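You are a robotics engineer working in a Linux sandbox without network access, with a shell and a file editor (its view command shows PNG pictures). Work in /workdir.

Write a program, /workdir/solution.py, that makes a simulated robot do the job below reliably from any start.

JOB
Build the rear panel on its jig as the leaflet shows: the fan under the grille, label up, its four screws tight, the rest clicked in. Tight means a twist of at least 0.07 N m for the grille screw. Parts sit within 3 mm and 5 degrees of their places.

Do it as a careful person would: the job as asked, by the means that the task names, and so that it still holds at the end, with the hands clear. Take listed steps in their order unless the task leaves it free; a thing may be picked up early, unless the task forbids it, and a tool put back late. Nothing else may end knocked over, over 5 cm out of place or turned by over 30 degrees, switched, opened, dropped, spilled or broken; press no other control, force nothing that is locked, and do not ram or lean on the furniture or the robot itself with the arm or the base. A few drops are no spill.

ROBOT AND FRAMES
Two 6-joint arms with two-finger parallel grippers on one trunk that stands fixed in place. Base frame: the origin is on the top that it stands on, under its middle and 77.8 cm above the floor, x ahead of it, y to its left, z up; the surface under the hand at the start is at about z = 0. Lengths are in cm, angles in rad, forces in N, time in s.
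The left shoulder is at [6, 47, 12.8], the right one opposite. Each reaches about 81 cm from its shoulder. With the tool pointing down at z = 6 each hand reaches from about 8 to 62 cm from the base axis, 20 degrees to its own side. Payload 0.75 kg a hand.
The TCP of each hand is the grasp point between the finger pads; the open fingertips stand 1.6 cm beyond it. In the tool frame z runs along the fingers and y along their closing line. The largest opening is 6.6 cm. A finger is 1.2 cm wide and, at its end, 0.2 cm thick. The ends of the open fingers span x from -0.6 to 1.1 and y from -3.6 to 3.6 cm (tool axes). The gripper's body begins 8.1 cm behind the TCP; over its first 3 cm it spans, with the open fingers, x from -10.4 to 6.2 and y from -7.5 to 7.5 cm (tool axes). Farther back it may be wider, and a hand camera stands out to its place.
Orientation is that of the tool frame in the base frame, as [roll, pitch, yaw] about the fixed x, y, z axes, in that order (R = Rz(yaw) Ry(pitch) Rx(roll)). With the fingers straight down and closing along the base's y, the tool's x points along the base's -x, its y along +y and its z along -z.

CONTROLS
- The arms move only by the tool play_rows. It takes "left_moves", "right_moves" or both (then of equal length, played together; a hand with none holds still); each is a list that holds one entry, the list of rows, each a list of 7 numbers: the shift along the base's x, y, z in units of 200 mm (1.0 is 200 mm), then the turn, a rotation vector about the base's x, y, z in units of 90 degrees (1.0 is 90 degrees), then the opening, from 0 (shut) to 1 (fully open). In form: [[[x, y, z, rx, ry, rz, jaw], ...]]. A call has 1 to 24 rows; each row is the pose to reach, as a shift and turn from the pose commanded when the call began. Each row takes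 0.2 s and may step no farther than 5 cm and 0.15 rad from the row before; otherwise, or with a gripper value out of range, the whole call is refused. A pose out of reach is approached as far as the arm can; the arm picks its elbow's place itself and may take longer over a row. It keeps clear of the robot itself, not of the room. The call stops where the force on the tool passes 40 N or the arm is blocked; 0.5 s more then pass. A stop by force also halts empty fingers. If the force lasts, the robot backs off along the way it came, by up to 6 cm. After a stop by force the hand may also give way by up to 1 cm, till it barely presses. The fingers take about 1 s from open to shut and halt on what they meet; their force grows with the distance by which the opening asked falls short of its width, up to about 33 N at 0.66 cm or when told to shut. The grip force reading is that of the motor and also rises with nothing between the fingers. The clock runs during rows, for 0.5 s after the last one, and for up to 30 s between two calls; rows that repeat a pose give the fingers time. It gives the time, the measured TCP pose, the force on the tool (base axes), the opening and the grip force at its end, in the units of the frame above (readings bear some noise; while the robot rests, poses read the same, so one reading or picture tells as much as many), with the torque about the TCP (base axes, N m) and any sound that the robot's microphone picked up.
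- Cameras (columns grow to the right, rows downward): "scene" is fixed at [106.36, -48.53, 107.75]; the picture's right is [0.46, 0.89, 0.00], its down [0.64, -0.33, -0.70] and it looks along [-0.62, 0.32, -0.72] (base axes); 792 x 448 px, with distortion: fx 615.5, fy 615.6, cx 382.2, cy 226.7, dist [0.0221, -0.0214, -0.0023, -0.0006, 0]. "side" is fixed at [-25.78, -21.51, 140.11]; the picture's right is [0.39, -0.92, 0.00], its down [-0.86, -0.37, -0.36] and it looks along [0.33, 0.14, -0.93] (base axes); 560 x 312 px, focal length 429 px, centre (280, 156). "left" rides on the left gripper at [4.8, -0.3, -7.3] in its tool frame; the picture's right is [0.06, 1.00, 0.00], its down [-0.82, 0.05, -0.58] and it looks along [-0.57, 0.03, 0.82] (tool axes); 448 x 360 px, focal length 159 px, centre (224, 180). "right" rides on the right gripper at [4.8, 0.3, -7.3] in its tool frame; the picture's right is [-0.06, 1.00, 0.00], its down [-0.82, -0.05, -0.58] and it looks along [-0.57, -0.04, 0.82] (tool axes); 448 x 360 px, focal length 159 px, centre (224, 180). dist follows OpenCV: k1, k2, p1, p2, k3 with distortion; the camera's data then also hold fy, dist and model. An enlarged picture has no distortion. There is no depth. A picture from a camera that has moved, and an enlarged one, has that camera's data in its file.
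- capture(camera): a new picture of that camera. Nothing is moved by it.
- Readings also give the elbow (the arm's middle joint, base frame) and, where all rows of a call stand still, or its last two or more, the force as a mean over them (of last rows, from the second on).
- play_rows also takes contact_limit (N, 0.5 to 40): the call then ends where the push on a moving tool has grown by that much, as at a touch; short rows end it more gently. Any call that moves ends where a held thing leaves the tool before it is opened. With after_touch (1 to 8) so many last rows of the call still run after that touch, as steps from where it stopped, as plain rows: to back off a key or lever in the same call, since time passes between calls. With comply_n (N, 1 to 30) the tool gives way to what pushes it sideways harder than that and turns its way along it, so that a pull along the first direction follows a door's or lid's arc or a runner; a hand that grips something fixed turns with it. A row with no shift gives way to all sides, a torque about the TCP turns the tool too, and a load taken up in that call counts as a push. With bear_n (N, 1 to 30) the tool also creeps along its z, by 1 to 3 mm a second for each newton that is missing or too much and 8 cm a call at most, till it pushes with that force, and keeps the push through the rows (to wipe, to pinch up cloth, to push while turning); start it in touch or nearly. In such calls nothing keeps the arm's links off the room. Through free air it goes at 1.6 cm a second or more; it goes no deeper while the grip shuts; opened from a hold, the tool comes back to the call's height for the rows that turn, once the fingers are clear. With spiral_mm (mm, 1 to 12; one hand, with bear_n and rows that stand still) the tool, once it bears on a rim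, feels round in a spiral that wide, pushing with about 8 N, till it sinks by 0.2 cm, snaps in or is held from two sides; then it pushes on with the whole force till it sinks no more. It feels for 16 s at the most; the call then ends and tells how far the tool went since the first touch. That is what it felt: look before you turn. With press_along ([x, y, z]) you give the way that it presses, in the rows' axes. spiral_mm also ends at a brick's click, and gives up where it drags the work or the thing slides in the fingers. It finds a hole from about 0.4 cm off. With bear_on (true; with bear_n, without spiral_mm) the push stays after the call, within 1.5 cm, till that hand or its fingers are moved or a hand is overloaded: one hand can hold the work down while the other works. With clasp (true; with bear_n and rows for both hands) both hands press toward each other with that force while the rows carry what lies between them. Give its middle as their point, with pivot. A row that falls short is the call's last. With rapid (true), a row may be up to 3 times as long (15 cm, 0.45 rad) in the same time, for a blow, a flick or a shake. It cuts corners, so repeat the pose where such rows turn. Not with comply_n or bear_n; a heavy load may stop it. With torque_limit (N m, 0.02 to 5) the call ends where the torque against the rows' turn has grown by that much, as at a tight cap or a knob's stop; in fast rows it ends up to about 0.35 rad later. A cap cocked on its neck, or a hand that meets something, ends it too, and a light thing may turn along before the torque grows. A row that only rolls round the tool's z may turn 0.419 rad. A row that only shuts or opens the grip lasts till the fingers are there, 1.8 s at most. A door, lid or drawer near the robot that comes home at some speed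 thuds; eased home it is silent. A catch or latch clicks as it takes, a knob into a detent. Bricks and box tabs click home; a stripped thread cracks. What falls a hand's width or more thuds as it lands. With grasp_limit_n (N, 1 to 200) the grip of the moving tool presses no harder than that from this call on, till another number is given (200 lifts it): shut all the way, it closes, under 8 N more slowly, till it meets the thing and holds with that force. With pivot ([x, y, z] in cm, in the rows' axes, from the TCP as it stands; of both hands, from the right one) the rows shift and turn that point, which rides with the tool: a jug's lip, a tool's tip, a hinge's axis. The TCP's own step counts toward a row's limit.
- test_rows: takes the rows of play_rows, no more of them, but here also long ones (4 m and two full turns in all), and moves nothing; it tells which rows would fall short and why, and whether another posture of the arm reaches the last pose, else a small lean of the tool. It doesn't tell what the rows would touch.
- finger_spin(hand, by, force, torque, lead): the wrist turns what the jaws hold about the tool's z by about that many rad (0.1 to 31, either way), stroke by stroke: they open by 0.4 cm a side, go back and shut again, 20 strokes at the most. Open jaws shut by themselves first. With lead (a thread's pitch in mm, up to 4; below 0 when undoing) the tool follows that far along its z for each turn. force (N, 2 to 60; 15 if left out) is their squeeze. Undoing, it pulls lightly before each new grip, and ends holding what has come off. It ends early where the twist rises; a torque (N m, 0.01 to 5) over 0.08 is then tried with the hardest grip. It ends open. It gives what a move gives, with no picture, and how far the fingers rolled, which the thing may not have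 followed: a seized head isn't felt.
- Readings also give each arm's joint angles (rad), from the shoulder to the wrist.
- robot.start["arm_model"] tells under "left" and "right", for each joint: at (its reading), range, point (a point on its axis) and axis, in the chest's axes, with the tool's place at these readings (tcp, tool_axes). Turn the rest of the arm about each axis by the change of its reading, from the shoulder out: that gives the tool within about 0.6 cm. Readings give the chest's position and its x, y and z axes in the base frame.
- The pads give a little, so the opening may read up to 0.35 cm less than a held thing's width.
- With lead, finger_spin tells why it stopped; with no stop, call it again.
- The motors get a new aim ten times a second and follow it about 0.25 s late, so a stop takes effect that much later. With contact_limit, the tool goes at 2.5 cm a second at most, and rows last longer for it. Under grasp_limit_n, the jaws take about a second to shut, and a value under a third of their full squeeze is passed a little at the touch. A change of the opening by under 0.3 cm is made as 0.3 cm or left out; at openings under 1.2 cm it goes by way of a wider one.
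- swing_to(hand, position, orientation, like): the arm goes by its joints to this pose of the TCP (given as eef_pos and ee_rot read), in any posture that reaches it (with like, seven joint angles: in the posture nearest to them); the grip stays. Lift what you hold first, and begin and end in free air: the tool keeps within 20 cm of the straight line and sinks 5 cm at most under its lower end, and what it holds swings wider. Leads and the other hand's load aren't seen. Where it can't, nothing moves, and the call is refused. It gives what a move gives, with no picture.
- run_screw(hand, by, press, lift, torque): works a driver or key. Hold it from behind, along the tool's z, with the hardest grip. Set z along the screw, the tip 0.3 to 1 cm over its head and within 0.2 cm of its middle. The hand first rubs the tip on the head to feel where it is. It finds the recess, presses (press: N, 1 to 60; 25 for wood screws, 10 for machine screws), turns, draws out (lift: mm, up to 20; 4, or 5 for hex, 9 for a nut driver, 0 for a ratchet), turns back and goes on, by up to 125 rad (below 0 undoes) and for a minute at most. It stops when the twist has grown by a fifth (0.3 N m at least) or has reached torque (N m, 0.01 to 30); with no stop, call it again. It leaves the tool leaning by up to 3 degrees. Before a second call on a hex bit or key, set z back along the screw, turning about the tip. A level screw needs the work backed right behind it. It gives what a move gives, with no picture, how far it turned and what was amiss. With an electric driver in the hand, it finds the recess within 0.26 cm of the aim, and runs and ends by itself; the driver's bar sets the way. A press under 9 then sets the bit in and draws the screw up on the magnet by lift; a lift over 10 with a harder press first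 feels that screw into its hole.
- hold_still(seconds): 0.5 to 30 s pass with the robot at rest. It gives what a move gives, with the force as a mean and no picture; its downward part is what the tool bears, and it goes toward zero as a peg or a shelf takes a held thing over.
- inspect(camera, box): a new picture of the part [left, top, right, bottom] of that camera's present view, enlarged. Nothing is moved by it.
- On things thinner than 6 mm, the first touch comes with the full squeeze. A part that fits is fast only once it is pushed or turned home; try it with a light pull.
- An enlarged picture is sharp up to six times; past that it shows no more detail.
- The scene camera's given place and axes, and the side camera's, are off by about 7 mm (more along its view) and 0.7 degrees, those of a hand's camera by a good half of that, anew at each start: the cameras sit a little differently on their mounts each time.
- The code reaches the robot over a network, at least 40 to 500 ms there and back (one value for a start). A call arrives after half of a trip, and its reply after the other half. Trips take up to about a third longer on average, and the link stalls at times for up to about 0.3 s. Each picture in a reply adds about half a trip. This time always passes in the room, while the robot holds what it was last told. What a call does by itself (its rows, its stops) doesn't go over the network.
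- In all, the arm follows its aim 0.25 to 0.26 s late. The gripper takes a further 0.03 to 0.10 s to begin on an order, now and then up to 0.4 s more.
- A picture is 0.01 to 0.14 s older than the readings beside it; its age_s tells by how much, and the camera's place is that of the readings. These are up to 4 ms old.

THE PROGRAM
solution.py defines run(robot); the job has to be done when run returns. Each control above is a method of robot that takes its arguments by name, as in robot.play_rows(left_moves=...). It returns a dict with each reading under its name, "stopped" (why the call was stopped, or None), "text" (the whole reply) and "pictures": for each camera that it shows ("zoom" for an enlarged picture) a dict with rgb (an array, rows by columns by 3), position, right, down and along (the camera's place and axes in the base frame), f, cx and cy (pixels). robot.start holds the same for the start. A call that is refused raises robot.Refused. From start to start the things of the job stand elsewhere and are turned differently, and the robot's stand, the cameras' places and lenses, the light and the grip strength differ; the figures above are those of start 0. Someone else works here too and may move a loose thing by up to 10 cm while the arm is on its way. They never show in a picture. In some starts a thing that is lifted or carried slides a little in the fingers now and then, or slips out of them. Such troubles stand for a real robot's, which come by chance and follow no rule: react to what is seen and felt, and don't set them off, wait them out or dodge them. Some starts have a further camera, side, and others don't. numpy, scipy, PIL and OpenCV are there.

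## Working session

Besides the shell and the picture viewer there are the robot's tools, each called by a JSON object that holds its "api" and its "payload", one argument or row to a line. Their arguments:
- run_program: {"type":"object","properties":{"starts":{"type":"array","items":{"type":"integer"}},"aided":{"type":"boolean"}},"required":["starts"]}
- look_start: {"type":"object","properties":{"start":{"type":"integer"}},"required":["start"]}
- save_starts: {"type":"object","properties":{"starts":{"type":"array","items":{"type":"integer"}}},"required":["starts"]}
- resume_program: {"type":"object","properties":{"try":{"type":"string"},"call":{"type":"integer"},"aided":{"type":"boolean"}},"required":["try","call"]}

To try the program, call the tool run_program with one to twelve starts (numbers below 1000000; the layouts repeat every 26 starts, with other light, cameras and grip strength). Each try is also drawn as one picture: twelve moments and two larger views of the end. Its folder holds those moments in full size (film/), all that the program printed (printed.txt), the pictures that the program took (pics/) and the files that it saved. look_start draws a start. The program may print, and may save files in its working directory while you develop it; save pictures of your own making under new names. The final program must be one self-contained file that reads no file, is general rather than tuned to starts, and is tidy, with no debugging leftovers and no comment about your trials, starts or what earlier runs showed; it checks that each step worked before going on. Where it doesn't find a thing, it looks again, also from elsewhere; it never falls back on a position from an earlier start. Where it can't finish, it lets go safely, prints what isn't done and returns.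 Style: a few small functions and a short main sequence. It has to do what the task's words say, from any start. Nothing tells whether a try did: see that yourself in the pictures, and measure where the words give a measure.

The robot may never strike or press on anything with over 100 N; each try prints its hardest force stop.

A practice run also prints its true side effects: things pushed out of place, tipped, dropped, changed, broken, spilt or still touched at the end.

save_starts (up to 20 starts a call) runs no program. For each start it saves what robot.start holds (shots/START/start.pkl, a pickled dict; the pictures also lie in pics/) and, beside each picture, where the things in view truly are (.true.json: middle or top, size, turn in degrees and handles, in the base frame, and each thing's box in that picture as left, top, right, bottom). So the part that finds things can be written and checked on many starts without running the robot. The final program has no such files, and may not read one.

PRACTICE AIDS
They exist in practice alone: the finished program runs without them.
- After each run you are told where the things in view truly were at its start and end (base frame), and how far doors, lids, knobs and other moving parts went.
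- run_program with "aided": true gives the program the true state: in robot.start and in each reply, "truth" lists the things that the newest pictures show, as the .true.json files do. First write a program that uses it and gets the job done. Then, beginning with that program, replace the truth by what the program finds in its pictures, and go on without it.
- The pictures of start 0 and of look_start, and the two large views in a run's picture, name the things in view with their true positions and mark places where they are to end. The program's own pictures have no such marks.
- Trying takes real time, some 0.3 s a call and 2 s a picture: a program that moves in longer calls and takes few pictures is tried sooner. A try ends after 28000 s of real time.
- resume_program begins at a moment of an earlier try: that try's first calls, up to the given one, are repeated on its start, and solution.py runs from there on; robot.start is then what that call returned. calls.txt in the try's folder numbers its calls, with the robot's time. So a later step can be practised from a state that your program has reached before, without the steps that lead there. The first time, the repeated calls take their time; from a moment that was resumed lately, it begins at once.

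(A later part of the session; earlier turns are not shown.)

{"api": "run_program", "payload": {
  "starts": [60,61,62,63,64,65,66,67,68,69,70,71],
  "aided": false
}}

```text
start 60: the program ran to its end; ended at 2796 s after 1331 calls; force stops 0; side effects: none; picture: runs/079_start60/film.png
truly, at the start (base frame, cm): exhaust fan middle [22.5, 42.4, 1.3], turned -157.0 degrees; rear panel middle [41.2, -2.4, 0.8], turned -92.0 degrees; grille screw middle [26.9, -13.0, 1.4], turned -131.0 degrees; grille screw middle [26.2, -6.8, 1.4], turned 118.0 degrees; grille screw middle [28.8, -16.1, 1.4], turned 51.0 degrees; power inlet middle [24.0, 19.4, 1.3], turned -136.0 degrees; snap-in rocker middle [10.1, 0.2, 0.8], turned 54.0 degrees; port blank middle [35.7, 28.9, 0.9], turned -4.0 degrees; grommet middle [40.9, -25.3, 0.7], turned -29.0 degrees; grommet middle [14.5, -30.4, 0.7], turned 46.0 degrees; slot blank middle [5.5, 29.2, 0.9], turned 147.0 degrees; slot blank middle [39.5, 23.1, 0.9], turned 105.0 degrees; slot blank middle [37.2, 18.1, 0.9], turned -86.0 degrees; slot blank middle [5.3, 17.6, 0.9], turned -29.0 degrees; cross screwdriver middle [34.5, -28.6, 10.1], turned -90.0 degrees; electric cross screwdriver middle [34.4, -37.3, 15.9], turned -90.0 degrees
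truly, at the end (base frame, cm): exhaust fan middle [25.8, 6.0, 2.3], turned -90.0 degrees; rear panel middle [25.8, -2.0, 4.3], turned -90.0 degrees; power inlet middle [23.8, 12.0, 3.1], turned -90.0 degrees; snap-in rocker middle [27.9, 12.0, 3.4], turned -90.0 degrees; port blank middle [23.7, -4.2, 4.0], turned -90.0 degrees; grommet middle [28.2, -2.0, 3.7], turned 98.0 degrees; grommet middle [28.2, -6.4, 3.7], turned 14.0 degrees; slot blank middle [25.8, -17.0, 4.0], turned -90.0 degrees; slot blank middle [25.8, -15.0, 4.0], turned -90.0 degrees; slot blank middle [25.8, -10.9, 4.0], turned 90.0 degrees; slot blank middle [25.8, -13.0, 4.0], turned -90.0 degrees; electric cross screwdriver middle [34.4, -37.3, 15.9], turned -90.0 degrees; way bar (green end pushed in: it drives in; red: o middle [33.9, -37.3, 10.8], slid to 0.5 (shut -0.5, open 0.5); cross screwdriver middle [34.5, -28.6, 10.1], turned -90.0 degrees
truly, parts that move: exhaust fan rotor turns from 0 (shut) to 360 (open) degrees: 0 at the start, -2.4 to 0 on the way, -2.3 at the end; way bar (green end pushed in: it drives in; red: o slides from -5 (shut) to 5 (open) mm: 5 at the start, 5 to 5 on the way, 5 at the end
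fit panel 1: the panel is not where it was
fit screw 2: the screw is not where it was
fit screw 4: the screw is not where it was
The rear panel is built.

start 61: the program ran to its end; ended at 2443 s after 1384 calls; force stops 1, the hardest at 40 N; side effects: none; picture: runs/079_start61/film.png
truly, at the start (base frame, cm): exhaust fan middle [7.0, 12.8, 1.3], turned 135.0 degrees; rear panel middle [42.0, 4.4, 0.8], turned -85.0 degrees; grille screw middle [7.5, -4.3, 0.4], turned -55.0 degrees; grille screw middle [33.2, 3.5, 0.7], turned -12.0 degrees; grille screw middle [14.1, -15.2, 0.4], turned 14.0 degrees; grille screw middle [18.4, -9.0, 0.4], turned -120.0 degrees; power inlet middle [41.6, 32.3, 1.3], turned 7.0 degrees; snap-in rocker middle [34.7, 41.9, 0.8], turned 156.0 degrees; port blank middle [23.9, 40.1, 0.9], turned 179.0 degrees; grommet middle [9.4, -33.1, 0.7], turned 62.0 degrees; grommet middle [17.3, -33.3, 0.7], turned 127.0 degrees; slot blank middle [40.1, 48.7, 0.9], turned 40.0 degrees; slot blank middle [18.3, 30.7, 0.9], turned -72.0 degrees; slot blank middle [57.6, 30.6, 0.9], turned -121.0 degrees; slot blank middle [31.5, 31.0, 0.9], turned -94.0 degrees; electric cross screwdriver middle [34.4, -32.3, 15.9], turned -90.0 degrees
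truly, at the end (base frame, cm): exhaust fan middle [25.8, 11.0, 2.3], turned -90.0 degrees; rear panel middle [25.8, 3.0, 4.3], turned -90.0 degrees; grille screw middle [28.3, 13.5, 3.4], turned 157.0 degrees; power inlet middle [23.8, 17.0, 3.1], turned -90.0 degrees; snap-in rocker middle [27.9, 17.0, 3.4], turned -90.0 degrees; port blank middle [23.7, 0.8, 4.0], turned 90.0 degrees; grommet middle [28.2, -1.4, 3.7], turned 21.0 degrees; grommet middle [28.2, 3.0, 3.7], turned 81.0 degrees; slot blank middle [25.8, -12.0, 4.0], turned -90.0 degrees; slot blank middle [25.8, -5.9, 4.0], turned 90.0 degrees; slot blank middle [25.8, -10.0, 4.0], turned -90.0 degrees; slot blank middle [25.8, -8.0, 4.0], turned 90.0 degrees; electric cross screwdriver middle [34.4, -32.3, 15.9], turned -90.0 degrees; way bar (green end pushed in: it drives in; red: o middle [33.9, -32.3, 10.8], slid to 0.5 (shut -0.5, open 0.5); cross screwdriver middle [34.5, -23.6, 10.1], turned -90.0 degrees; divider middle [24.0, -81.5, 4.4], turned -90.0 degrees
truly, parts that move: exhaust fan rotor turns from 0 (shut) to 360 (open) degrees: 0 at the start, -1.9 to 0.1 on the way, -1.7 at the end; way bar (green end pushed in: it drives in; red: o slides from -5 (shut) to 5 (open) mm: 5 at the start, 5 to 5 on the way, 5 at the end; electric cross screwdriver shaft turns from 0 (shut) to 360 (open) degrees: 0 at the start, 0 to 0 on the way, 0 at the end
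fit screw 1: the screw is not where it was
fit grommet 2: the grommet does not click
fit slot blank 3: the slot blank cannot be put down as it is held
The rear panel is built.

start 62: the program ran to its end; ended at 2951 s after 1596 calls; force stops 0; side effects: none; picture: runs/079_start62/film.png
truly, at the start (base frame, cm): exhaust fan middle [9.2, 9.7, 1.3], turned -4.0 degrees; rear panel middle [43.2, 6.9, 0.8], turned -91.0 degrees; grille screw middle [33.7, -6.0, 0.4], turned 163.0 degrees; grille screw middle [24.7, -37.5, 0.4], turned -147.0 degrees; grille screw middle [22.3, -3.3, 1.4], turned -142.0 degrees; grille screw middle [4.3, -34.5, 0.4], turned 136.0 degrees; power inlet middle [23.6, 35.0, 1.3], turned 88.0 degrees; snap-in rocker middle [18.2, 22.6, 0.8], turned -137.0 degrees; port blank middle [30.7, 27.1, 0.9], turned -73.0 degrees; grommet middle [4.9, -8.6, 0.7], turned 150.0 degrees; grommet middle [15.7, -13.6, 0.7], turned 123.0 degrees; slot blank middle [44.9, 38.4, 0.9], turned -176.0 degrees; slot blank middle [12.9, -0.5, 0.9], turned 152.0 degrees; slot blank middle [22.2, 49.4, 0.9], turned 151.0 degrees; slot blank middle [3.1, 30.9, 0.9], turned 103.0 degrees; cross screwdriver middle [34.5, -28.6, 10.1], turned -90.0 degrees
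truly, at the end (base frame, cm): exhaust fan middle [25.8, 6.0, 2.3], turned -90.0 degrees; rear panel middle [25.8, -2.0, 4.3], turned -90.0 degrees; grille screw middle [23.3, 8.5, 3.4], turned 108.0 degrees; power inlet middle [23.8, 12.0, 3.1], turned -90.0 degrees; snap-in rocker middle [27.9, 12.0, 3.4], turned -90.0 degrees; port blank middle [23.7, -4.2, 4.0], turned -90.0 degrees; grommet middle [28.2, -6.4, 3.7], turned -158.0 degrees; grommet middle [28.2, -2.0, 3.7], turned 19.0 degrees; slot blank middle [25.8, -15.0, 4.0], turned 90.0 degrees; slot blank middle [25.8, -10.9, 4.0], turned 90.0 degrees; slot blank middle [5.6, 2.8, 0.9], turned 30.0 degrees; slot blank middle [25.8, -13.0, 4.0], turned 90.0 degrees; electric cross screwdriver middle [34.4, -37.3, 15.9], turned -90.0 degrees; way bar (green end pushed in: it drives in; red: o middle [33.9, -37.3, 10.8], slid to 0.5 (shut -0.5, open 0.5); cross screwdriver middle [34.5, -28.6, 10.1], turned -90.0 degrees
truly, parts that move: way bar (green end pushed in: it drives in; red: o slides from -5 (shut) to 5 (open) mm: 5 at the start, 5 to 5 on the way, 5 at the end; exhaust fan rotor turns from 0 (shut) to 360 (open) degrees: 0 at the start, -1.9 to 0.3 on the way, -1.7 at the end; electric cross screwdriver shaft turns from 0 (shut) to 360 (open) degrees: 0 at the start, 0 to 0 on the way, 0 at the end
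fit screw 4: the screw is not where it was
fit screw 4: the screw is not where it was
fit slot blank 4: the slot blank is not where it was
fit slot blank 4: the slot blank cannot be reached
fit slot blank 4: the slot blank cannot be reached
fit slot blank 4: the slot blank cannot be reached
fit slot blank 4: the slot blank cannot be reached
fit slot blank 4: the slot blank cannot be reached
fit slot blank 4: the slot blank cannot be reached
fit slot blank 4: the slot blank cannot be reached
fit slot blank 4: the slot blank cannot be reached
fit slot blank 4: the slot blank cannot be reached
fit slot blank 4: the slot blank cannot be reached
fit slot blank 4: the slot blank cannot be reached
fit slot blank 4: the slot blank cannot be reached
fit slot blank 4: the slot blank cannot be reached
fit slot blank 4: the slot blank cannot be reached
fit slot blank 4: the slot blank cannot be reached
fit slot blank 4: the slot blank cannot be reached
fit slot blank 4: the slot blank cannot be reached
fit slot blank 4: the slot blank cannot be reached
fit slot blank 4: the slot blank cannot be reached
fit slot blank 4: the slot blank cannot be reached
fit slot blank 4: the slot blank cannot be reached
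fit slot blank 4: the slot blank cannot be reached
fit slot blank 4: the slot blank cannot be reached
fit slot blank 4: the slot blank cannot be reached
fit slot blank 4: the slot blank cannot be reached
fit slot blank 4: the slot blank cannot be reached
fit slot blank 4: the slot blank cannot be reached
Not done: fit slot blank 4

start 63: the program ran to its end; ended at 2145 s after 1243 calls; force stops 0; side effects: none; picture: runs/079_start63/film.png
truly, at the start (base frame, cm): exhaust fan middle [9.7, 22.2, 1.3], turned -160.0 degrees; rear panel middle [42.0, 3.0, 0.8], turned -95.0 degrees; grille screw middle [16.1, -12.7, 0.4], turned -168.0 degrees; grille screw middle [11.7, -6.5, 0.4], turned -100.0 degrees; grille screw middle [28.8, -0.7, 1.4], turned 128.0 degrees; grille screw middle [37.3, -16.5, 0.4], turned -70.0 degrees; power inlet middle [16.9, 19.8, 1.3], turned 174.0 degrees; snap-in rocker middle [24.5, 20.4, 0.8], turned 10.0 degrees; port blank middle [50.1, 28.7, 0.9], turned 12.0 degrees; grommet middle [11.1, -14.3, 0.7], turned -102.0 degrees; grommet middle [2.4, -30.5, 0.7], turned -140.0 degrees; slot blank middle [27.7, 28.1, 0.9], turned 173.0 degrees; slot blank middle [20.8, 28.0, 0.9], turned -40.0 degrees; slot blank middle [10.9, 11.5, 0.9], turned 8.0 degrees; slot blank middle [23.4, 46.2, 0.9], turned -28.0 degrees; cross screwdriver middle [34.5, -28.6, 10.1], turned -90.0 degrees
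truly, at the end (base frame, cm): exhaust fan middle [25.8, 6.0, 2.3], turned -90.0 degrees; rear panel middle [25.8, -2.0, 4.3], turned -90.0 degrees; power inlet middle [23.8, 12.0, 3.1], turned -90.0 degrees; snap-in rocker middle [27.9, 12.0, 3.4], turned -90.0 degrees; port blank middle [23.7, -4.2, 4.0], turned -90.0 degrees; grommet middle [28.2, -2.0, 3.7], turned -150.0 degrees; grommet middle [28.2, -6.4, 3.7], turned 153.0 degrees; slot blank middle [25.8, -12.9, 4.0], turned 90.0 degrees; slot blank middle [25.8, -14.9, 4.0], turned -90.0 degrees; slot blank middle [25.8, -10.9, 4.0], turned -90.0 degrees; slot blank middle [25.8, -17.0, 4.0], turned 90.0 degrees; electric cross screwdriver middle [34.4, -37.3, 15.9], turned -90.0 degrees; way bar (green end pushed in: it drives in; red: o middle [33.9, -37.3, 10.8], slid to 0.5 (shut -0.5, open 0.5); cross screwdriver middle [34.5, -28.6, 10.1], turned -90.0 degrees
truly, parts that move: exhaust fan rotor turns from 0 (shut) to 360 (open) degrees: 0 at the start, -1.8 to 0.2 on the way, -0.9 at the end; way bar (green end pushed in: it drives in; red: o slides from -5 (shut) to 5 (open) mm: 5 at the start, 5 to 5 on the way, 5 at the end; electric cross screwdriver shaft turns from 0 (shut) to 360 (open) degrees: 0 at the start, 0 to 0 on the way, 0 at the end
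The rear panel is built.

start 64: the program ran to its end; ended at 2364 s after 1396 calls; force stops 0; side effects: none; picture: runs/079_start64/film.png
truly, at the start (base frame, cm): exhaust fan middle [31.0, 36.0, 1.3], turned -161.0 degrees; rear panel middle [40.9, -2.9, 0.8], turned -83.0 degrees; grille screw middle [10.5, -1.0, 0.4], turned 132.0 degrees; grille screw middle [28.1, -7.6, 1.4], turned -169.0 degrees; grille screw middle [22.3, -4.8, 1.4], turned -5.0 degrees; grille screw middle [17.9, -14.6, 0.4], turned -125.0 degrees; power inlet middle [41.1, 18.5, 1.3], turned 26.0 degrees; snap-in rocker middle [61.8, 18.8, 0.8], turned 155.0 degrees; port blank middle [30.7, 24.4, 0.9], turned -94.0 degrees; grommet middle [26.3, -25.6, 0.7], turned -52.0 degrees; grommet middle [9.4, -5.7, 0.7], turned -77.0 degrees; slot blank middle [17.4, 27.3, 0.9], turned 157.0 degrees; slot blank middle [28.9, 45.6, 0.9], turned 146.0 degrees; slot blank middle [41.2, 34.1, 0.9], turned 7.0 degrees; slot blank middle [9.8, 10.2, 0.9], turned -145.0 degrees; cross screwdriver middle [34.5, -28.6, 10.1], turned -90.0 degrees
truly, at the end (base frame, cm): exhaust fan middle [25.8, 6.0, 2.3], turned -90.0 degrees; rear panel middle [25.8, -2.0, 4.3], turned -90.0 degrees; power inlet middle [23.8, 12.0, 3.1], turned -90.0 degrees; snap-in rocker middle [27.9, 12.0, 3.4], turned -90.0 degrees; port blank middle [23.7, -4.2, 4.0], turned -90.0 degrees; grommet middle [28.2, -6.4, 3.7], turned 154.0 degrees; grommet middle [28.2, -2.0, 3.7], turned -128.0 degrees; slot blank middle [25.8, -13.0, 4.0], turned 90.0 degrees; slot blank middle [25.8, -17.0, 4.0], turned -90.0 degrees; slot blank middle [25.8, -15.0, 4.0], turned -90.0 degrees; slot blank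 middle [25.8, -10.9, 4.0], turned -90.0 degrees; electric cross screwdriver middle [34.4, -37.3, 15.9], turned -90.0 degrees; way bar (green end pushed in: it drives in; red: o middle [33.9, -37.3, 10.8], slid to 0.5 (shut -0.5, open 0.5); cross screwdriver middle [34.5, -28.6, 10.1], turned -90.0 degrees; electric cross screwdriver shaft middle [34.5, -37.3, 5.5], turned to 0.0 degrees (shut 0.0, open 360.0)
truly, parts that move: exhaust fan rotor turns from 0 (shut) to 360 (open) degrees: 0 at the start, -2.1 to 0.3 on the way, -1.9 at the end; way bar (green end pushed in: it drives in; red: o slides from -5 (shut) to 5 (open) mm: 5 at the start, 5 to 5 on the way, 5 at the end; electric cross screwdriver shaft turns from 0 (shut) to 360 (open) degrees: 0 at the start, 0 to 0 on the way, 0 at the end
fit screw 1: the screw is not where it was
The rear panel is built.

start 65: the program ran to its end; ended at 726 s after 316 calls; force stops 0; side effects: none; picture: runs/079_start65/film.png
truly, at the start (base frame, cm): exhaust fan middle [17.9, 14.6, 1.3], turned 96.0 degrees; rear panel middle [36.7, -8.7, 0.8], turned -90.0 degrees; grille screw middle [22.8, -34.0, 0.4], turned -61.0 degrees; grille screw middle [24.4, -21.7, 1.4], turned 9.0 degrees; grille screw middle [11.9, -14.9, 0.4], turned 10.0 degrees; grille screw middle [10.6, -21.1, 0.4], turned 86.0 degrees; power inlet middle [16.0, 32.7, 1.3], turned -161.0 degrees; snap-in rocker middle [35.0, 21.8, 0.8], turned 63.0 degrees; port blank middle [49.4, 26.2, 0.9], turned 103.0 degrees; grommet middle [5.2, -10.3, 0.7], turned 31.0 degrees; grommet middle [21.1, -27.8, 0.7], turned 143.0 degrees; slot blank middle [8.8, -1.3, 0.9], turned -13.0 degrees; slot blank middle [27.7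, 19.6, 0.9], turned -33.0 degrees; slot blank middle [5.7, 18.0, 0.9], turned -78.0 degrees; slot blank middle [37.6, 14.8, 0.9], turned 77.0 degrees; rear panel leaflet middle [55.4, -8.1, 13.3], turned -95.0 degrees
truly, at the end (base frame, cm): exhaust fan middle [17.9, 14.6, 1.3], turned 96.0 degrees; rear panel middle [36.7, -8.7, 0.8], turned -90.0 degrees; grille screw middle [22.8, -34.0, 0.4], turned -61.0 degrees; grille screw middle [24.4, -21.7, 1.4], turned 9.0 degrees; grille screw middle [11.9, -14.9, 0.4], turned 10.0 degrees; grille screw middle [10.6, -21.1, 0.4], turned 86.0 degrees; power inlet middle [16.0, 32.7, 1.3], turned -161.0 degrees; snap-in rocker middle [35.0, 21.8, 0.8], turned 63.0 degrees; port blank middle [49.4, 26.2, 0.9], turned 103.0 degrees; grommet middle [5.2, -10.3, 0.7], turned 31.0 degrees; grommet middle [21.1, -27.8, 0.7], turned 143.0 degrees; slot blank middle [8.8, -1.3, 0.9], turned -13.0 degrees; slot blank middle [27.7, 19.6, 0.9], turned -33.0 degrees; slot blank middle [5.7, 18.0, 0.9], turned -78.0 degrees; slot blank middle [37.6, 14.8, 0.9], turned 77.0 degrees; electric cross screwdriver middle [29.4, -42.3, 15.9], turned -90.0 degrees
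truly, parts that move: exhaust fan rotor turns from 0 (shut) to 360 (open) degrees: 1.7 at the start, 1.7 to 1.7 on the way, 1.7 at the end; way bar (green end pushed in: it drives in; red: o slides from -5 (shut) to 5 (open) mm: 5 at the start, 5 to 5 on the way, 5 at the end
clear the jig: the screw is not where it was
clear the jig: the screw cannot be reached
clear the jig: the screw cannot be reached
clear the jig: the screw cannot be reached
clear the jig: the screw cannot be reached
clear the jig: the screw cannot be reached
clear the jig: the screw cannot be reached
clear the jig: the screw cannot be reached
clear the jig: the screw cannot be reached
clear the jig: the screw cannot be reached
clear the jig: the screw cannot be reached
clear the jig: the screw cannot be reached
clear the jig: the screw cannot be reached
clear the jig: the screw cannot be reached
clear the jig: the screw cannot be reached
clear the jig: the screw cannot be reached
clear the jig: the screw cannot be reached
clear the jig: the screw cannot be reached
clear the jig: the screw cannot be reached
clear the jig: the screw cannot be reached
clear the jig: the screw cannot be reached
clear the jig: the screw cannot be reached
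clear the jig: the screw cannot be reached
clear the jig: the screw cannot be reached
clear the jig: the screw cannot be reached
clear the jig: the screw cannot be reached
clear the jig: the screw cannot be reached
clear the jig: the screw cannot be reached
clear the jig: the screw cannot be reached
clear the jig: the screw cannot be reached
Not done: clear the jig, fit fan 1, fit panel 1, fit screw 1, fit screw 2, fit screw 3, fit screw 4, tighten screw 1, tighten screw 2, tighten screw 3, tighten screw 4, fit rocker 1, fit inlet 1, fit port blank 1, fit grommet 1, fit grommet 2, fit slot blank 1, fit slot blank 2, fit slot blank 3, fit slot blank 4

start 66: the program ran to its end; ended at 2155 s after 1242 calls; force stops 0; side effects: none; picture: runs/079_start66/film.png
truly, at the start (base frame, cm): exhaust fan middle [33.5, 34.3, 1.3], turned -77.0 degrees; rear panel middle [42.0, 8.3, 0.8], turned -87.0 degrees; grille screw middle [10.1, 6.6, 0.4], turned -175.0 degrees; grille screw middle [22.6, 9.7, 1.4], turned 38.0 degrees; grille screw middle [41.3, -11.8, 0.4], turned -118.0 degrees; grille screw middle [27.4, -19.7, 0.4], turned 126.0 degrees; power inlet middle [11.5, 24.3, 1.3], turned 49.0 degrees; snap-in rocker middle [47.4, 35.4, 0.8], turned -162.0 degrees; port blank middle [41.1, 33.1, 0.9], turned -89.0 degrees; grommet middle [25.4, -13.0, 0.7], turned 103.0 degrees; grommet middle [15.5, -6.0, 0.7], turned 144.0 degrees; slot blank middle [43.0, 50.1, 0.9], turned -35.0 degrees; slot blank middle [20.5, 42.5, 0.9], turned 112.0 degrees; slot blank middle [16.1, 31.4, 0.9], turned -43.0 degrees; slot blank middle [17.7, 55.5, 0.9], turned 168.0 degrees; electric cross screwdriver middle [34.4, -27.3, 15.9], turned -90.0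 degrees
truly, at the end (base frame, cm): exhaust fan middle [25.8, 16.0, 2.3], turned -90.0 degrees; rear panel middle [25.8, 8.0, 4.3], turned -90.0 degrees; power inlet middle [23.8, 22.0, 3.1], turned -90.0 degrees; snap-in rocker middle [27.9, 22.0, 3.4], turned -90.0 degrees; port blank middle [23.7, 5.8, 4.0], turned -90.0 degrees; grommet middle [28.2, 3.6, 3.7], turned 95.0 degrees; grommet middle [28.2, 8.0, 3.7], turned 143.0 degrees; slot blank middle [25.8, -4.9, 4.0], turned 90.0 degrees; slot blank middle [25.8, -2.9, 4.0], turned -90.0 degrees; slot blank middle [25.8, -0.9, 4.0], turned 90.0 degrees; slot blank middle [25.8, -7.0, 4.0], turned -90.0 degrees; electric cross screwdriver middle [34.4, -27.3, 15.9], turned -90.0 degrees; way bar (green end pushed in: it drives in; red: o middle [33.9, -27.3, 10.8], slid to 0.5 (shut -0.5, open 0.5); cross screwdriver middle [34.5, -18.6, 10.1], turned -90.0 degrees; divider middle [24.0, -76.5, 4.4], turned -90.0 degrees; divider middle [24.0, -80.1, 4.4], turned -90.0 degrees
truly, parts that move: exhaust fan rotor turns from 0 (shut) to 360 (open) degrees: 0 at the start, -1.4 to 0.2 on the way, -0.7 at the end; way bar (green end pushed in: it drives in; red: o slides from -5 (shut) to 5 (open) mm: 5 at the start, 5 to 5 on the way, 5 at the end; electric cross screwdriver shaft turns from 0 (shut) to 360 (open) degrees: 0 at the start, 0 to 0 on the way, 0 at the end
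The rear panel is built.

start 67: the program ran to its end; ended at 1935 s after 1122 calls; force stops 0; side effects: none; picture: runs/079_start67/film.png
truly, at the start (base frame, cm): exhaust fan middle [19.0, 58.2, 1.3], turned 8.0 degrees; rear panel middle [40.6, 6.8, 0.8], turned -91.0 degrees; grille screw middle [11.0, 6.3, 0.4], turned 15.0 degrees; grille screw middle [2.4, -12.9, 0.4], turned -58.0 degrees; grille screw middle [15.3, 8.8, 0.4], turned 157.0 degrees; grille screw middle [23.2, 2.4, 1.4], turned -63.0 degrees; power inlet middle [41.3, 48.0, 1.3], turned 0.0 degrees; snap-in rocker middle [11.4, 24.7, 0.8], turned -101.0 degrees; port blank middle [41.2, 35.0, 0.9], turned -90.0 degrees; grommet middle [7.4, -22.6, 0.7], turned 145.0 degrees; grommet middle [11.9, -1.3, 0.7], turned -176.0 degrees; slot blank middle [30.2, 31.9, 0.9], turned -101.0 degrees; slot blank middle [13.6, 32.4, 0.9], turned -155.0 degrees; slot blank middle [32.4, 44.7, 0.9], turned 14.0 degrees; slot blank middle [49.6, 43.7, 0.9], turned 106.0 degrees; electric cross screwdriver middle [34.4, -27.3, 15.9], turned -90.0 degrees
truly, at the end (base frame, cm): exhaust fan middle [25.8, 16.0, 2.3], turned -90.0 degrees; rear panel middle [25.8, 8.0, 4.3], turned -90.0 degrees; grille screw middle [28.3, 13.5, 3.4], turned 108.0 degrees; grille screw middle [28.3, 18.5, 3.4], turned 108.0 degrees; power inlet middle [23.8, 22.0, 3.1], turned -90.0 degrees; snap-in rocker middle [27.9, 22.0, 3.4], turned -90.0 degrees; port blank middle [23.7, 5.8, 4.0], turned -90.0 degrees; grommet middle [28.2, 3.6, 3.7], turned 85.0 degrees; grommet middle [28.2, 8.0, 3.7], turned -137.0 degrees; slot blank middle [25.8, -0.9, 4.0], turned -90.0 degrees; slot blank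 middle [25.8, -3.0, 4.0], turned -90.0 degrees; slot blank middle [25.8, -5.0, 4.0], turned -90.0 degrees; slot blank middle [25.8, -7.0, 4.0], turned -90.0 degrees; electric cross screwdriver middle [34.4, -27.3, 15.9], turned -90.0 degrees; way bar (green end pushed in: it drives in; red: o middle [33.9, -27.3, 10.8], slid to 0.5 (shut -0.5, open 0.5); electric cross screwdriver shaft middle [34.5, -27.3, 5.5], turned to 0.0 degrees (shut 0.0, open 360.0)
truly, parts that move: electric cross screwdriver shaft turns from 0 (shut) to 360 (open) degrees: 0 at the start, 0 to 0 on the way, 0 at the end; exhaust fan rotor turns from 0 (shut) to 360 (open) degrees: 0 at the start, -0.7 to 0.4 on the way, -0 at the end; way bar (green end pushed in: it drives in; red: o slides from -5 (shut) to 5 (open) mm: 5 at the start, 5 to 5 on the way, 5 at the end
clear the jig: the screw is not where it was
The rear panel is built.

start 68: the program ran to its end; ended at 2713 s after 1412 calls; force stops 0; side effects: none; picture: runs/079_start68/film.png
truly, at the start (base frame, cm): exhaust fan middle [14.1, 16.7, 1.3], turned -35.0 degrees; rear panel middle [35.3, -2.8, 0.8], turned -93.0 degrees; grille screw middle [2.5, -11.5, 0.4], turned -94.0 degrees; grille screw middle [22.8, -12.9, 1.4], turned 170.0 degrees; grille screw middle [10.8, -24.1, 0.4], turned -145.0 degrees; grille screw middle [10.0, -28.1, 0.4], turned -34.0 degrees; power inlet middle [18.8, 34.6, 1.3], turned -101.0 degrees; snap-in rocker middle [-2.5, 17.2, 0.8], turned 28.0 degrees; port blank middle [40.1, 29.1, 0.9], turned -168.0 degrees; grommet middle [2.1, -21.9, 0.7], turned -58.0 degrees; grommet middle [0.5, -15.1, 0.7], turned -107.0 degrees; slot blank middle [26.9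, 27.0, 0.9], turned 147.0 degrees; slot blank middle [27.6, 19.2, 0.9], turned -83.0 degrees; slot blank middle [2.5, 26.4, 0.9], turned -146.0 degrees; slot blank middle [31.6, 41.8, 0.9], turned -41.0 degrees; rear panel leaflet middle [55.2, -12.2, 13.3], turned -82.0 degrees
truly, at the end (base frame, cm): exhaust fan middle [20.8, 1.0, 2.3], turned -90.0 degrees; rear panel middle [20.8, -7.0, 4.3], turned -90.0 degrees; power inlet middle [18.8, 7.0, 3.1], turned -90.0 degrees; snap-in rocker middle [22.9, 7.0, 3.4], turned -90.0 degrees; port blank middle [18.7, -9.2, 4.0], turned 90.0 degrees; grommet middle [23.2, -11.4, 3.7], turned -106.0 degrees; grommet middle [23.2, -7.0, 3.7], turned 166.0 degrees; slot blank middle [20.8, -18.0, 4.0], turned -90.0 degrees; slot blank middle [20.8, -15.9, 4.0], turned -90.0 degrees; slot blank middle [20.8, -20.0, 4.0], turned -90.0 degrees; slot blank middle [20.8, -22.0, 4.0], turned -90.0 degrees; electric cross screwdriver middle [29.4, -42.3, 15.9], turned -90.0 degrees; way bar (green end pushed in: it drives in; red: o middle [28.9, -42.3, 10.8], slid to 0.5 (shut -0.5, open 0.5); cross screwdriver middle [29.5, -33.6, 10.1], turned -90.0 degrees
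truly, parts that move: exhaust fan rotor turns from 0 (shut) to 360 (open) degrees: 0 at the start, -0.4 to 0.4 on the way, -0.4 at the end; way bar (green end pushed in: it drives in; red: o slides from -5 (shut) to 5 (open) mm: 5 at the start, 5 to 5 on the way, 5 at the end
fit port blank 1: the port blank cannot be put down as it is held
The rear panel is built.

start 69: the program ran to its end; ended at 2763 s after 1418 calls; force stops 0; side effects: none; picture: runs/079_start69/film.png
truly, at the start (base frame, cm): exhaust fan middle [18.1, 26.3, 1.3], turned -118.0 degrees; rear panel middle [34.9, -10.2, 0.8], turned -95.0 degrees; grille screw middle [9.2, -10.6, 0.4], turned 171.0 degrees; grille screw middle [19.4, -17.6, 1.4], turned -39.0 degrees; grille screw middle [3.6, -15.3, 0.4], turned 42.0 degrees; grille screw middle [4.8, -6.8, 0.4], turned 157.0 degrees; power inlet middle [8.8, 16.5, 1.3], turned 178.0 degrees; snap-in rocker middle [1.6, 35.0, 0.8], turned -118.0 degrees; port blank middle [38.9, 14.8, 0.9], turned -102.0 degrees; grommet middle [9.6, -4.2, 0.7], turned 40.0 degrees; grommet middle [8.7, -21.9, 0.7], turned 132.0 degrees; slot blank middle [21.1, 41.4, 0.9], turned -136.0 degrees; slot blank middle [55.1, 19.8, 0.9], turned -129.0 degrees; slot blank middle [23.0, 17.7, 0.9], turned 122.0 degrees; slot blank middle [29.4, 27.9, 0.9], turned 167.0 degrees; exhaust fan rotor middle [18.1, 26.3, 1.2], turned to 0.0 degrees (shut 0.0, open 360.0)
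truly, at the end (base frame, cm): exhaust fan middle [20.8, 1.0, 2.3], turned -90.0 degrees; rear panel middle [20.8, -7.0, 4.3], turned -90.0 degrees; grille screw middle [23.3, -1.5, 3.4], turned 155.0 degrees; grille screw middle [18.3, 3.5, 3.4], turned -92.0 degrees; grille screw middle [18.3, -1.5, 3.4], turned -152.0 degrees; grille screw middle [23.3, 3.5, 3.4], turned 51.0 degrees; power inlet middle [18.8, 7.0, 3.1], turned -89.0 degrees; snap-in rocker middle [22.9, 7.0, 3.4], turned -90.0 degrees; port blank middle [18.7, -9.2, 4.0], turned 90.0 degrees; grommet middle [23.2, -7.0, 3.7], turned 48.0 degrees; grommet middle [23.2, -11.4, 3.7], turned 103.0 degrees; slot blank middle [20.8, -22.0, 4.0], turned -90.0 degrees; slot blank middle [20.8, -20.0, 4.0], turned 90.0 degrees; slot blank middle [20.8, -15.9, 4.0], turned -90.0 degrees; slot blank middle [20.8, -17.9, 4.0], turned -90.0 degrees; electric cross screwdriver middle [29.4, -42.3, 15.9], turned -90.0 degrees
truly, parts that move: exhaust fan rotor turns from 0 (shut) to 360 (open) degrees: 0 at the start, -1.7 to 0 on the way, -1.4 at the end
The rear panel is built.

start 70: the program ran to its end; ended at 2437 s after 1368 calls; force stops 0; side effects: none; picture: runs/079_start70/film.png
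truly, at the start (base frame, cm): exhaust fan middle [32.3, 30.6, 1.3], turned -44.0 degrees; rear panel middle [42.1, 2.2, 0.8], turned -88.0 degrees; grille screw middle [18.2, -12.8, 0.4], turned -109.0 degrees; grille screw middle [14.6, -9.4, 0.4], turned -12.0 degrees; grille screw middle [33.6, -4.4, 0.4], turned -152.0 degrees; power inlet middle [13.8, 0.5, 1.3], turned 115.0 degrees; snap-in rocker middle [15.2, 22.8, 0.8], turned -31.0 degrees; port blank middle [33.7, 41.3, 0.9], turned -147.0 degrees; grommet middle [26.4, -34.2, 0.7], turned 27.0 degrees; grommet middle [12.7, -31.1, 0.7], turned 142.0 degrees; slot blank middle [29.7, 23.4, 0.9], turned 91.0 degrees; slot blank middle [55.4, 27.5, 0.9], turned -116.0 degrees; slot blank middle [9.1, 10.1, 0.9], turned 131.0 degrees; slot blank middle [45.1, 33.3, 0.9], turned -133.0 degrees; exhaust fan rotor middle [32.3, 30.6, 1.2], turned to 0.0 degrees (shut 0.0, open 360.0); cross screwdriver middle [34.5, -28.6, 10.1], turned -90.0 degrees
truly, at the end (base frame, cm): exhaust fan middle [25.8, 6.0, 2.3], turned -90.0 degrees; rear panel middle [25.8, -2.0, 4.3], turned -90.0 degrees; power inlet middle [23.8, 12.0, 3.1], turned -90.0 degrees; snap-in rocker middle [27.9, 12.0, 3.4], turned -90.0 degrees; port blank middle [23.7, -4.2, 4.0], turned -90.0 degrees; grommet middle [28.2, -2.0, 3.7], turned 34.0 degrees; grommet middle [28.2, -6.4, 3.7], turned 79.0 degrees; slot blank middle [25.8, -12.9, 4.0], turned -90.0 degrees; slot blank middle [25.8, -14.9, 4.0], turned 90.0 degrees; slot blank middle [25.8, -10.9, 4.0], turned 90.0 degrees; slot blank middle [25.8, -17.0, 4.0], turned 90.0 degrees; electric cross screwdriver middle [34.4, -37.3, 15.9], turned -90.0 degrees; way bar (green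 end pushed in: it drives in; red: o middle [33.9, -37.3, 10.8], slid to 0.5 (shut -0.5, open 0.5); cross screwdriver middle [34.5, -28.6, 10.1], turned -90.0 degrees
truly, parts that move: exhaust fan rotor turns from 0 (shut) to 360 (open) degrees: 0 at the start, -1.9 to 0.3 on the way, -1.5 at the end; way bar (green end pushed in: it drives in; red: o slides from -5 (shut) to 5 (open) mm: 5 at the start, 5 to 5 on the way, 5 at the end
fit screw 1: the screw is not where it was
The rear panel is built.

start 71: the program ran to its end; ended at 2546 s after 1269 calls; force stops 0; side effects: none; picture: runs/079_start71/film.png
truly, at the start (base frame, cm): exhaust fan middle [56.2, 26.4, 1.3], turned -104.0 degrees; rear panel middle [40.2, 5.0, 0.8], turned -94.0 degrees; grille screw middle [18.3, 11.1, 0.4], turned -114.0 degrees; grille screw middle [28.5, 1.0, 1.4], turned -117.0 degrees; grille screw middle [31.8, -9.1, 1.4], turned 141.0 degrees; grille screw middle [23.5, -3.2, 1.4], turned -37.0 degrees; power inlet middle [20.9, 33.3, 1.3], turned -33.0 degrees; snap-in rocker middle [13.9, 30.6, 0.8], turned 54.0 degrees; port blank middle [21.6, 43.4, 0.9], turned 91.0 degrees; grommet middle [14.9, -6.9, 0.7], turned 106.0 degrees; grommet middle [26.0, -18.5, 0.7], turned 84.0 degrees; slot blank middle [48.1, 33.3, 0.9], turned -79.0 degrees; slot blank middle [5.5, 12.4, 0.9], turned -6.0 degrees; slot blank middle [3.7, 31.8, 0.9], turned 29.0 degrees; slot blank middle [35.6, 43.6, 0.9], turned 146.0 degrees; electric cross screwdriver middle [34.4, -32.3, 15.9], turned -90.0 degrees
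truly, at the end (base frame, cm): exhaust fan middle [25.8, 11.0, 2.3], turned -90.0 degrees; rear panel middle [25.8, 3.0, 4.3], turned -90.0 degrees; grille screw middle [23.3, 13.5, 3.4], turned -86.0 degrees; grille screw middle [28.3, 8.5, 3.4], turned 111.0 degrees; grille screw middle [23.3, 8.5, 3.4], turned 87.0 degrees; power inlet middle [23.8, 17.0, 3.1], turned -90.0 degrees; snap-in rocker middle [27.9, 17.0, 3.4], turned -90.0 degrees; port blank middle [23.7, 0.8, 4.0], turned 90.0 degrees; grommet middle [28.2, 3.0, 3.7], turned 157.0 degrees; grommet middle [28.2, -1.4, 3.7], turned -65.0 degrees; slot blank middle [25.8, -9.9, 4.0], turned 90.0 degrees; slot blank middle [25.8, -5.9, 4.0], turned 90.0 degrees; slot blank middle [25.8, -7.9, 4.0], turned -90.0 degrees; slot blank middle [25.8, -12.0, 4.0], turned -90.0 degrees; electric cross screwdriver middle [34.4, -32.3, 15.9], turned -90.0 degrees; way bar (green end pushed in: it drives in; red: o middle [33.9, -32.3, 10.8], slid to 0.5 (shut -0.5, open 0.5)
truly, parts that move: exhaust fan rotor turns from 0 (shut) to 360 (open) degrees: 0 at the start, -0.1 to 0.6 on the way, 0.4 at the end; electric cross screwdriver shaft turns from 0 (shut) to 360 (open) degrees: 0 at the start, 0 to 0 on the way, 0 at the end; way bar (green end pushed in: it drives in; red: o slides from -5 (shut) to 5 (open) mm: 5 at the start, 5 to 5 on the way, 5 at the end
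clear the jig: the screw is not where it was
The rear panel is built.
```

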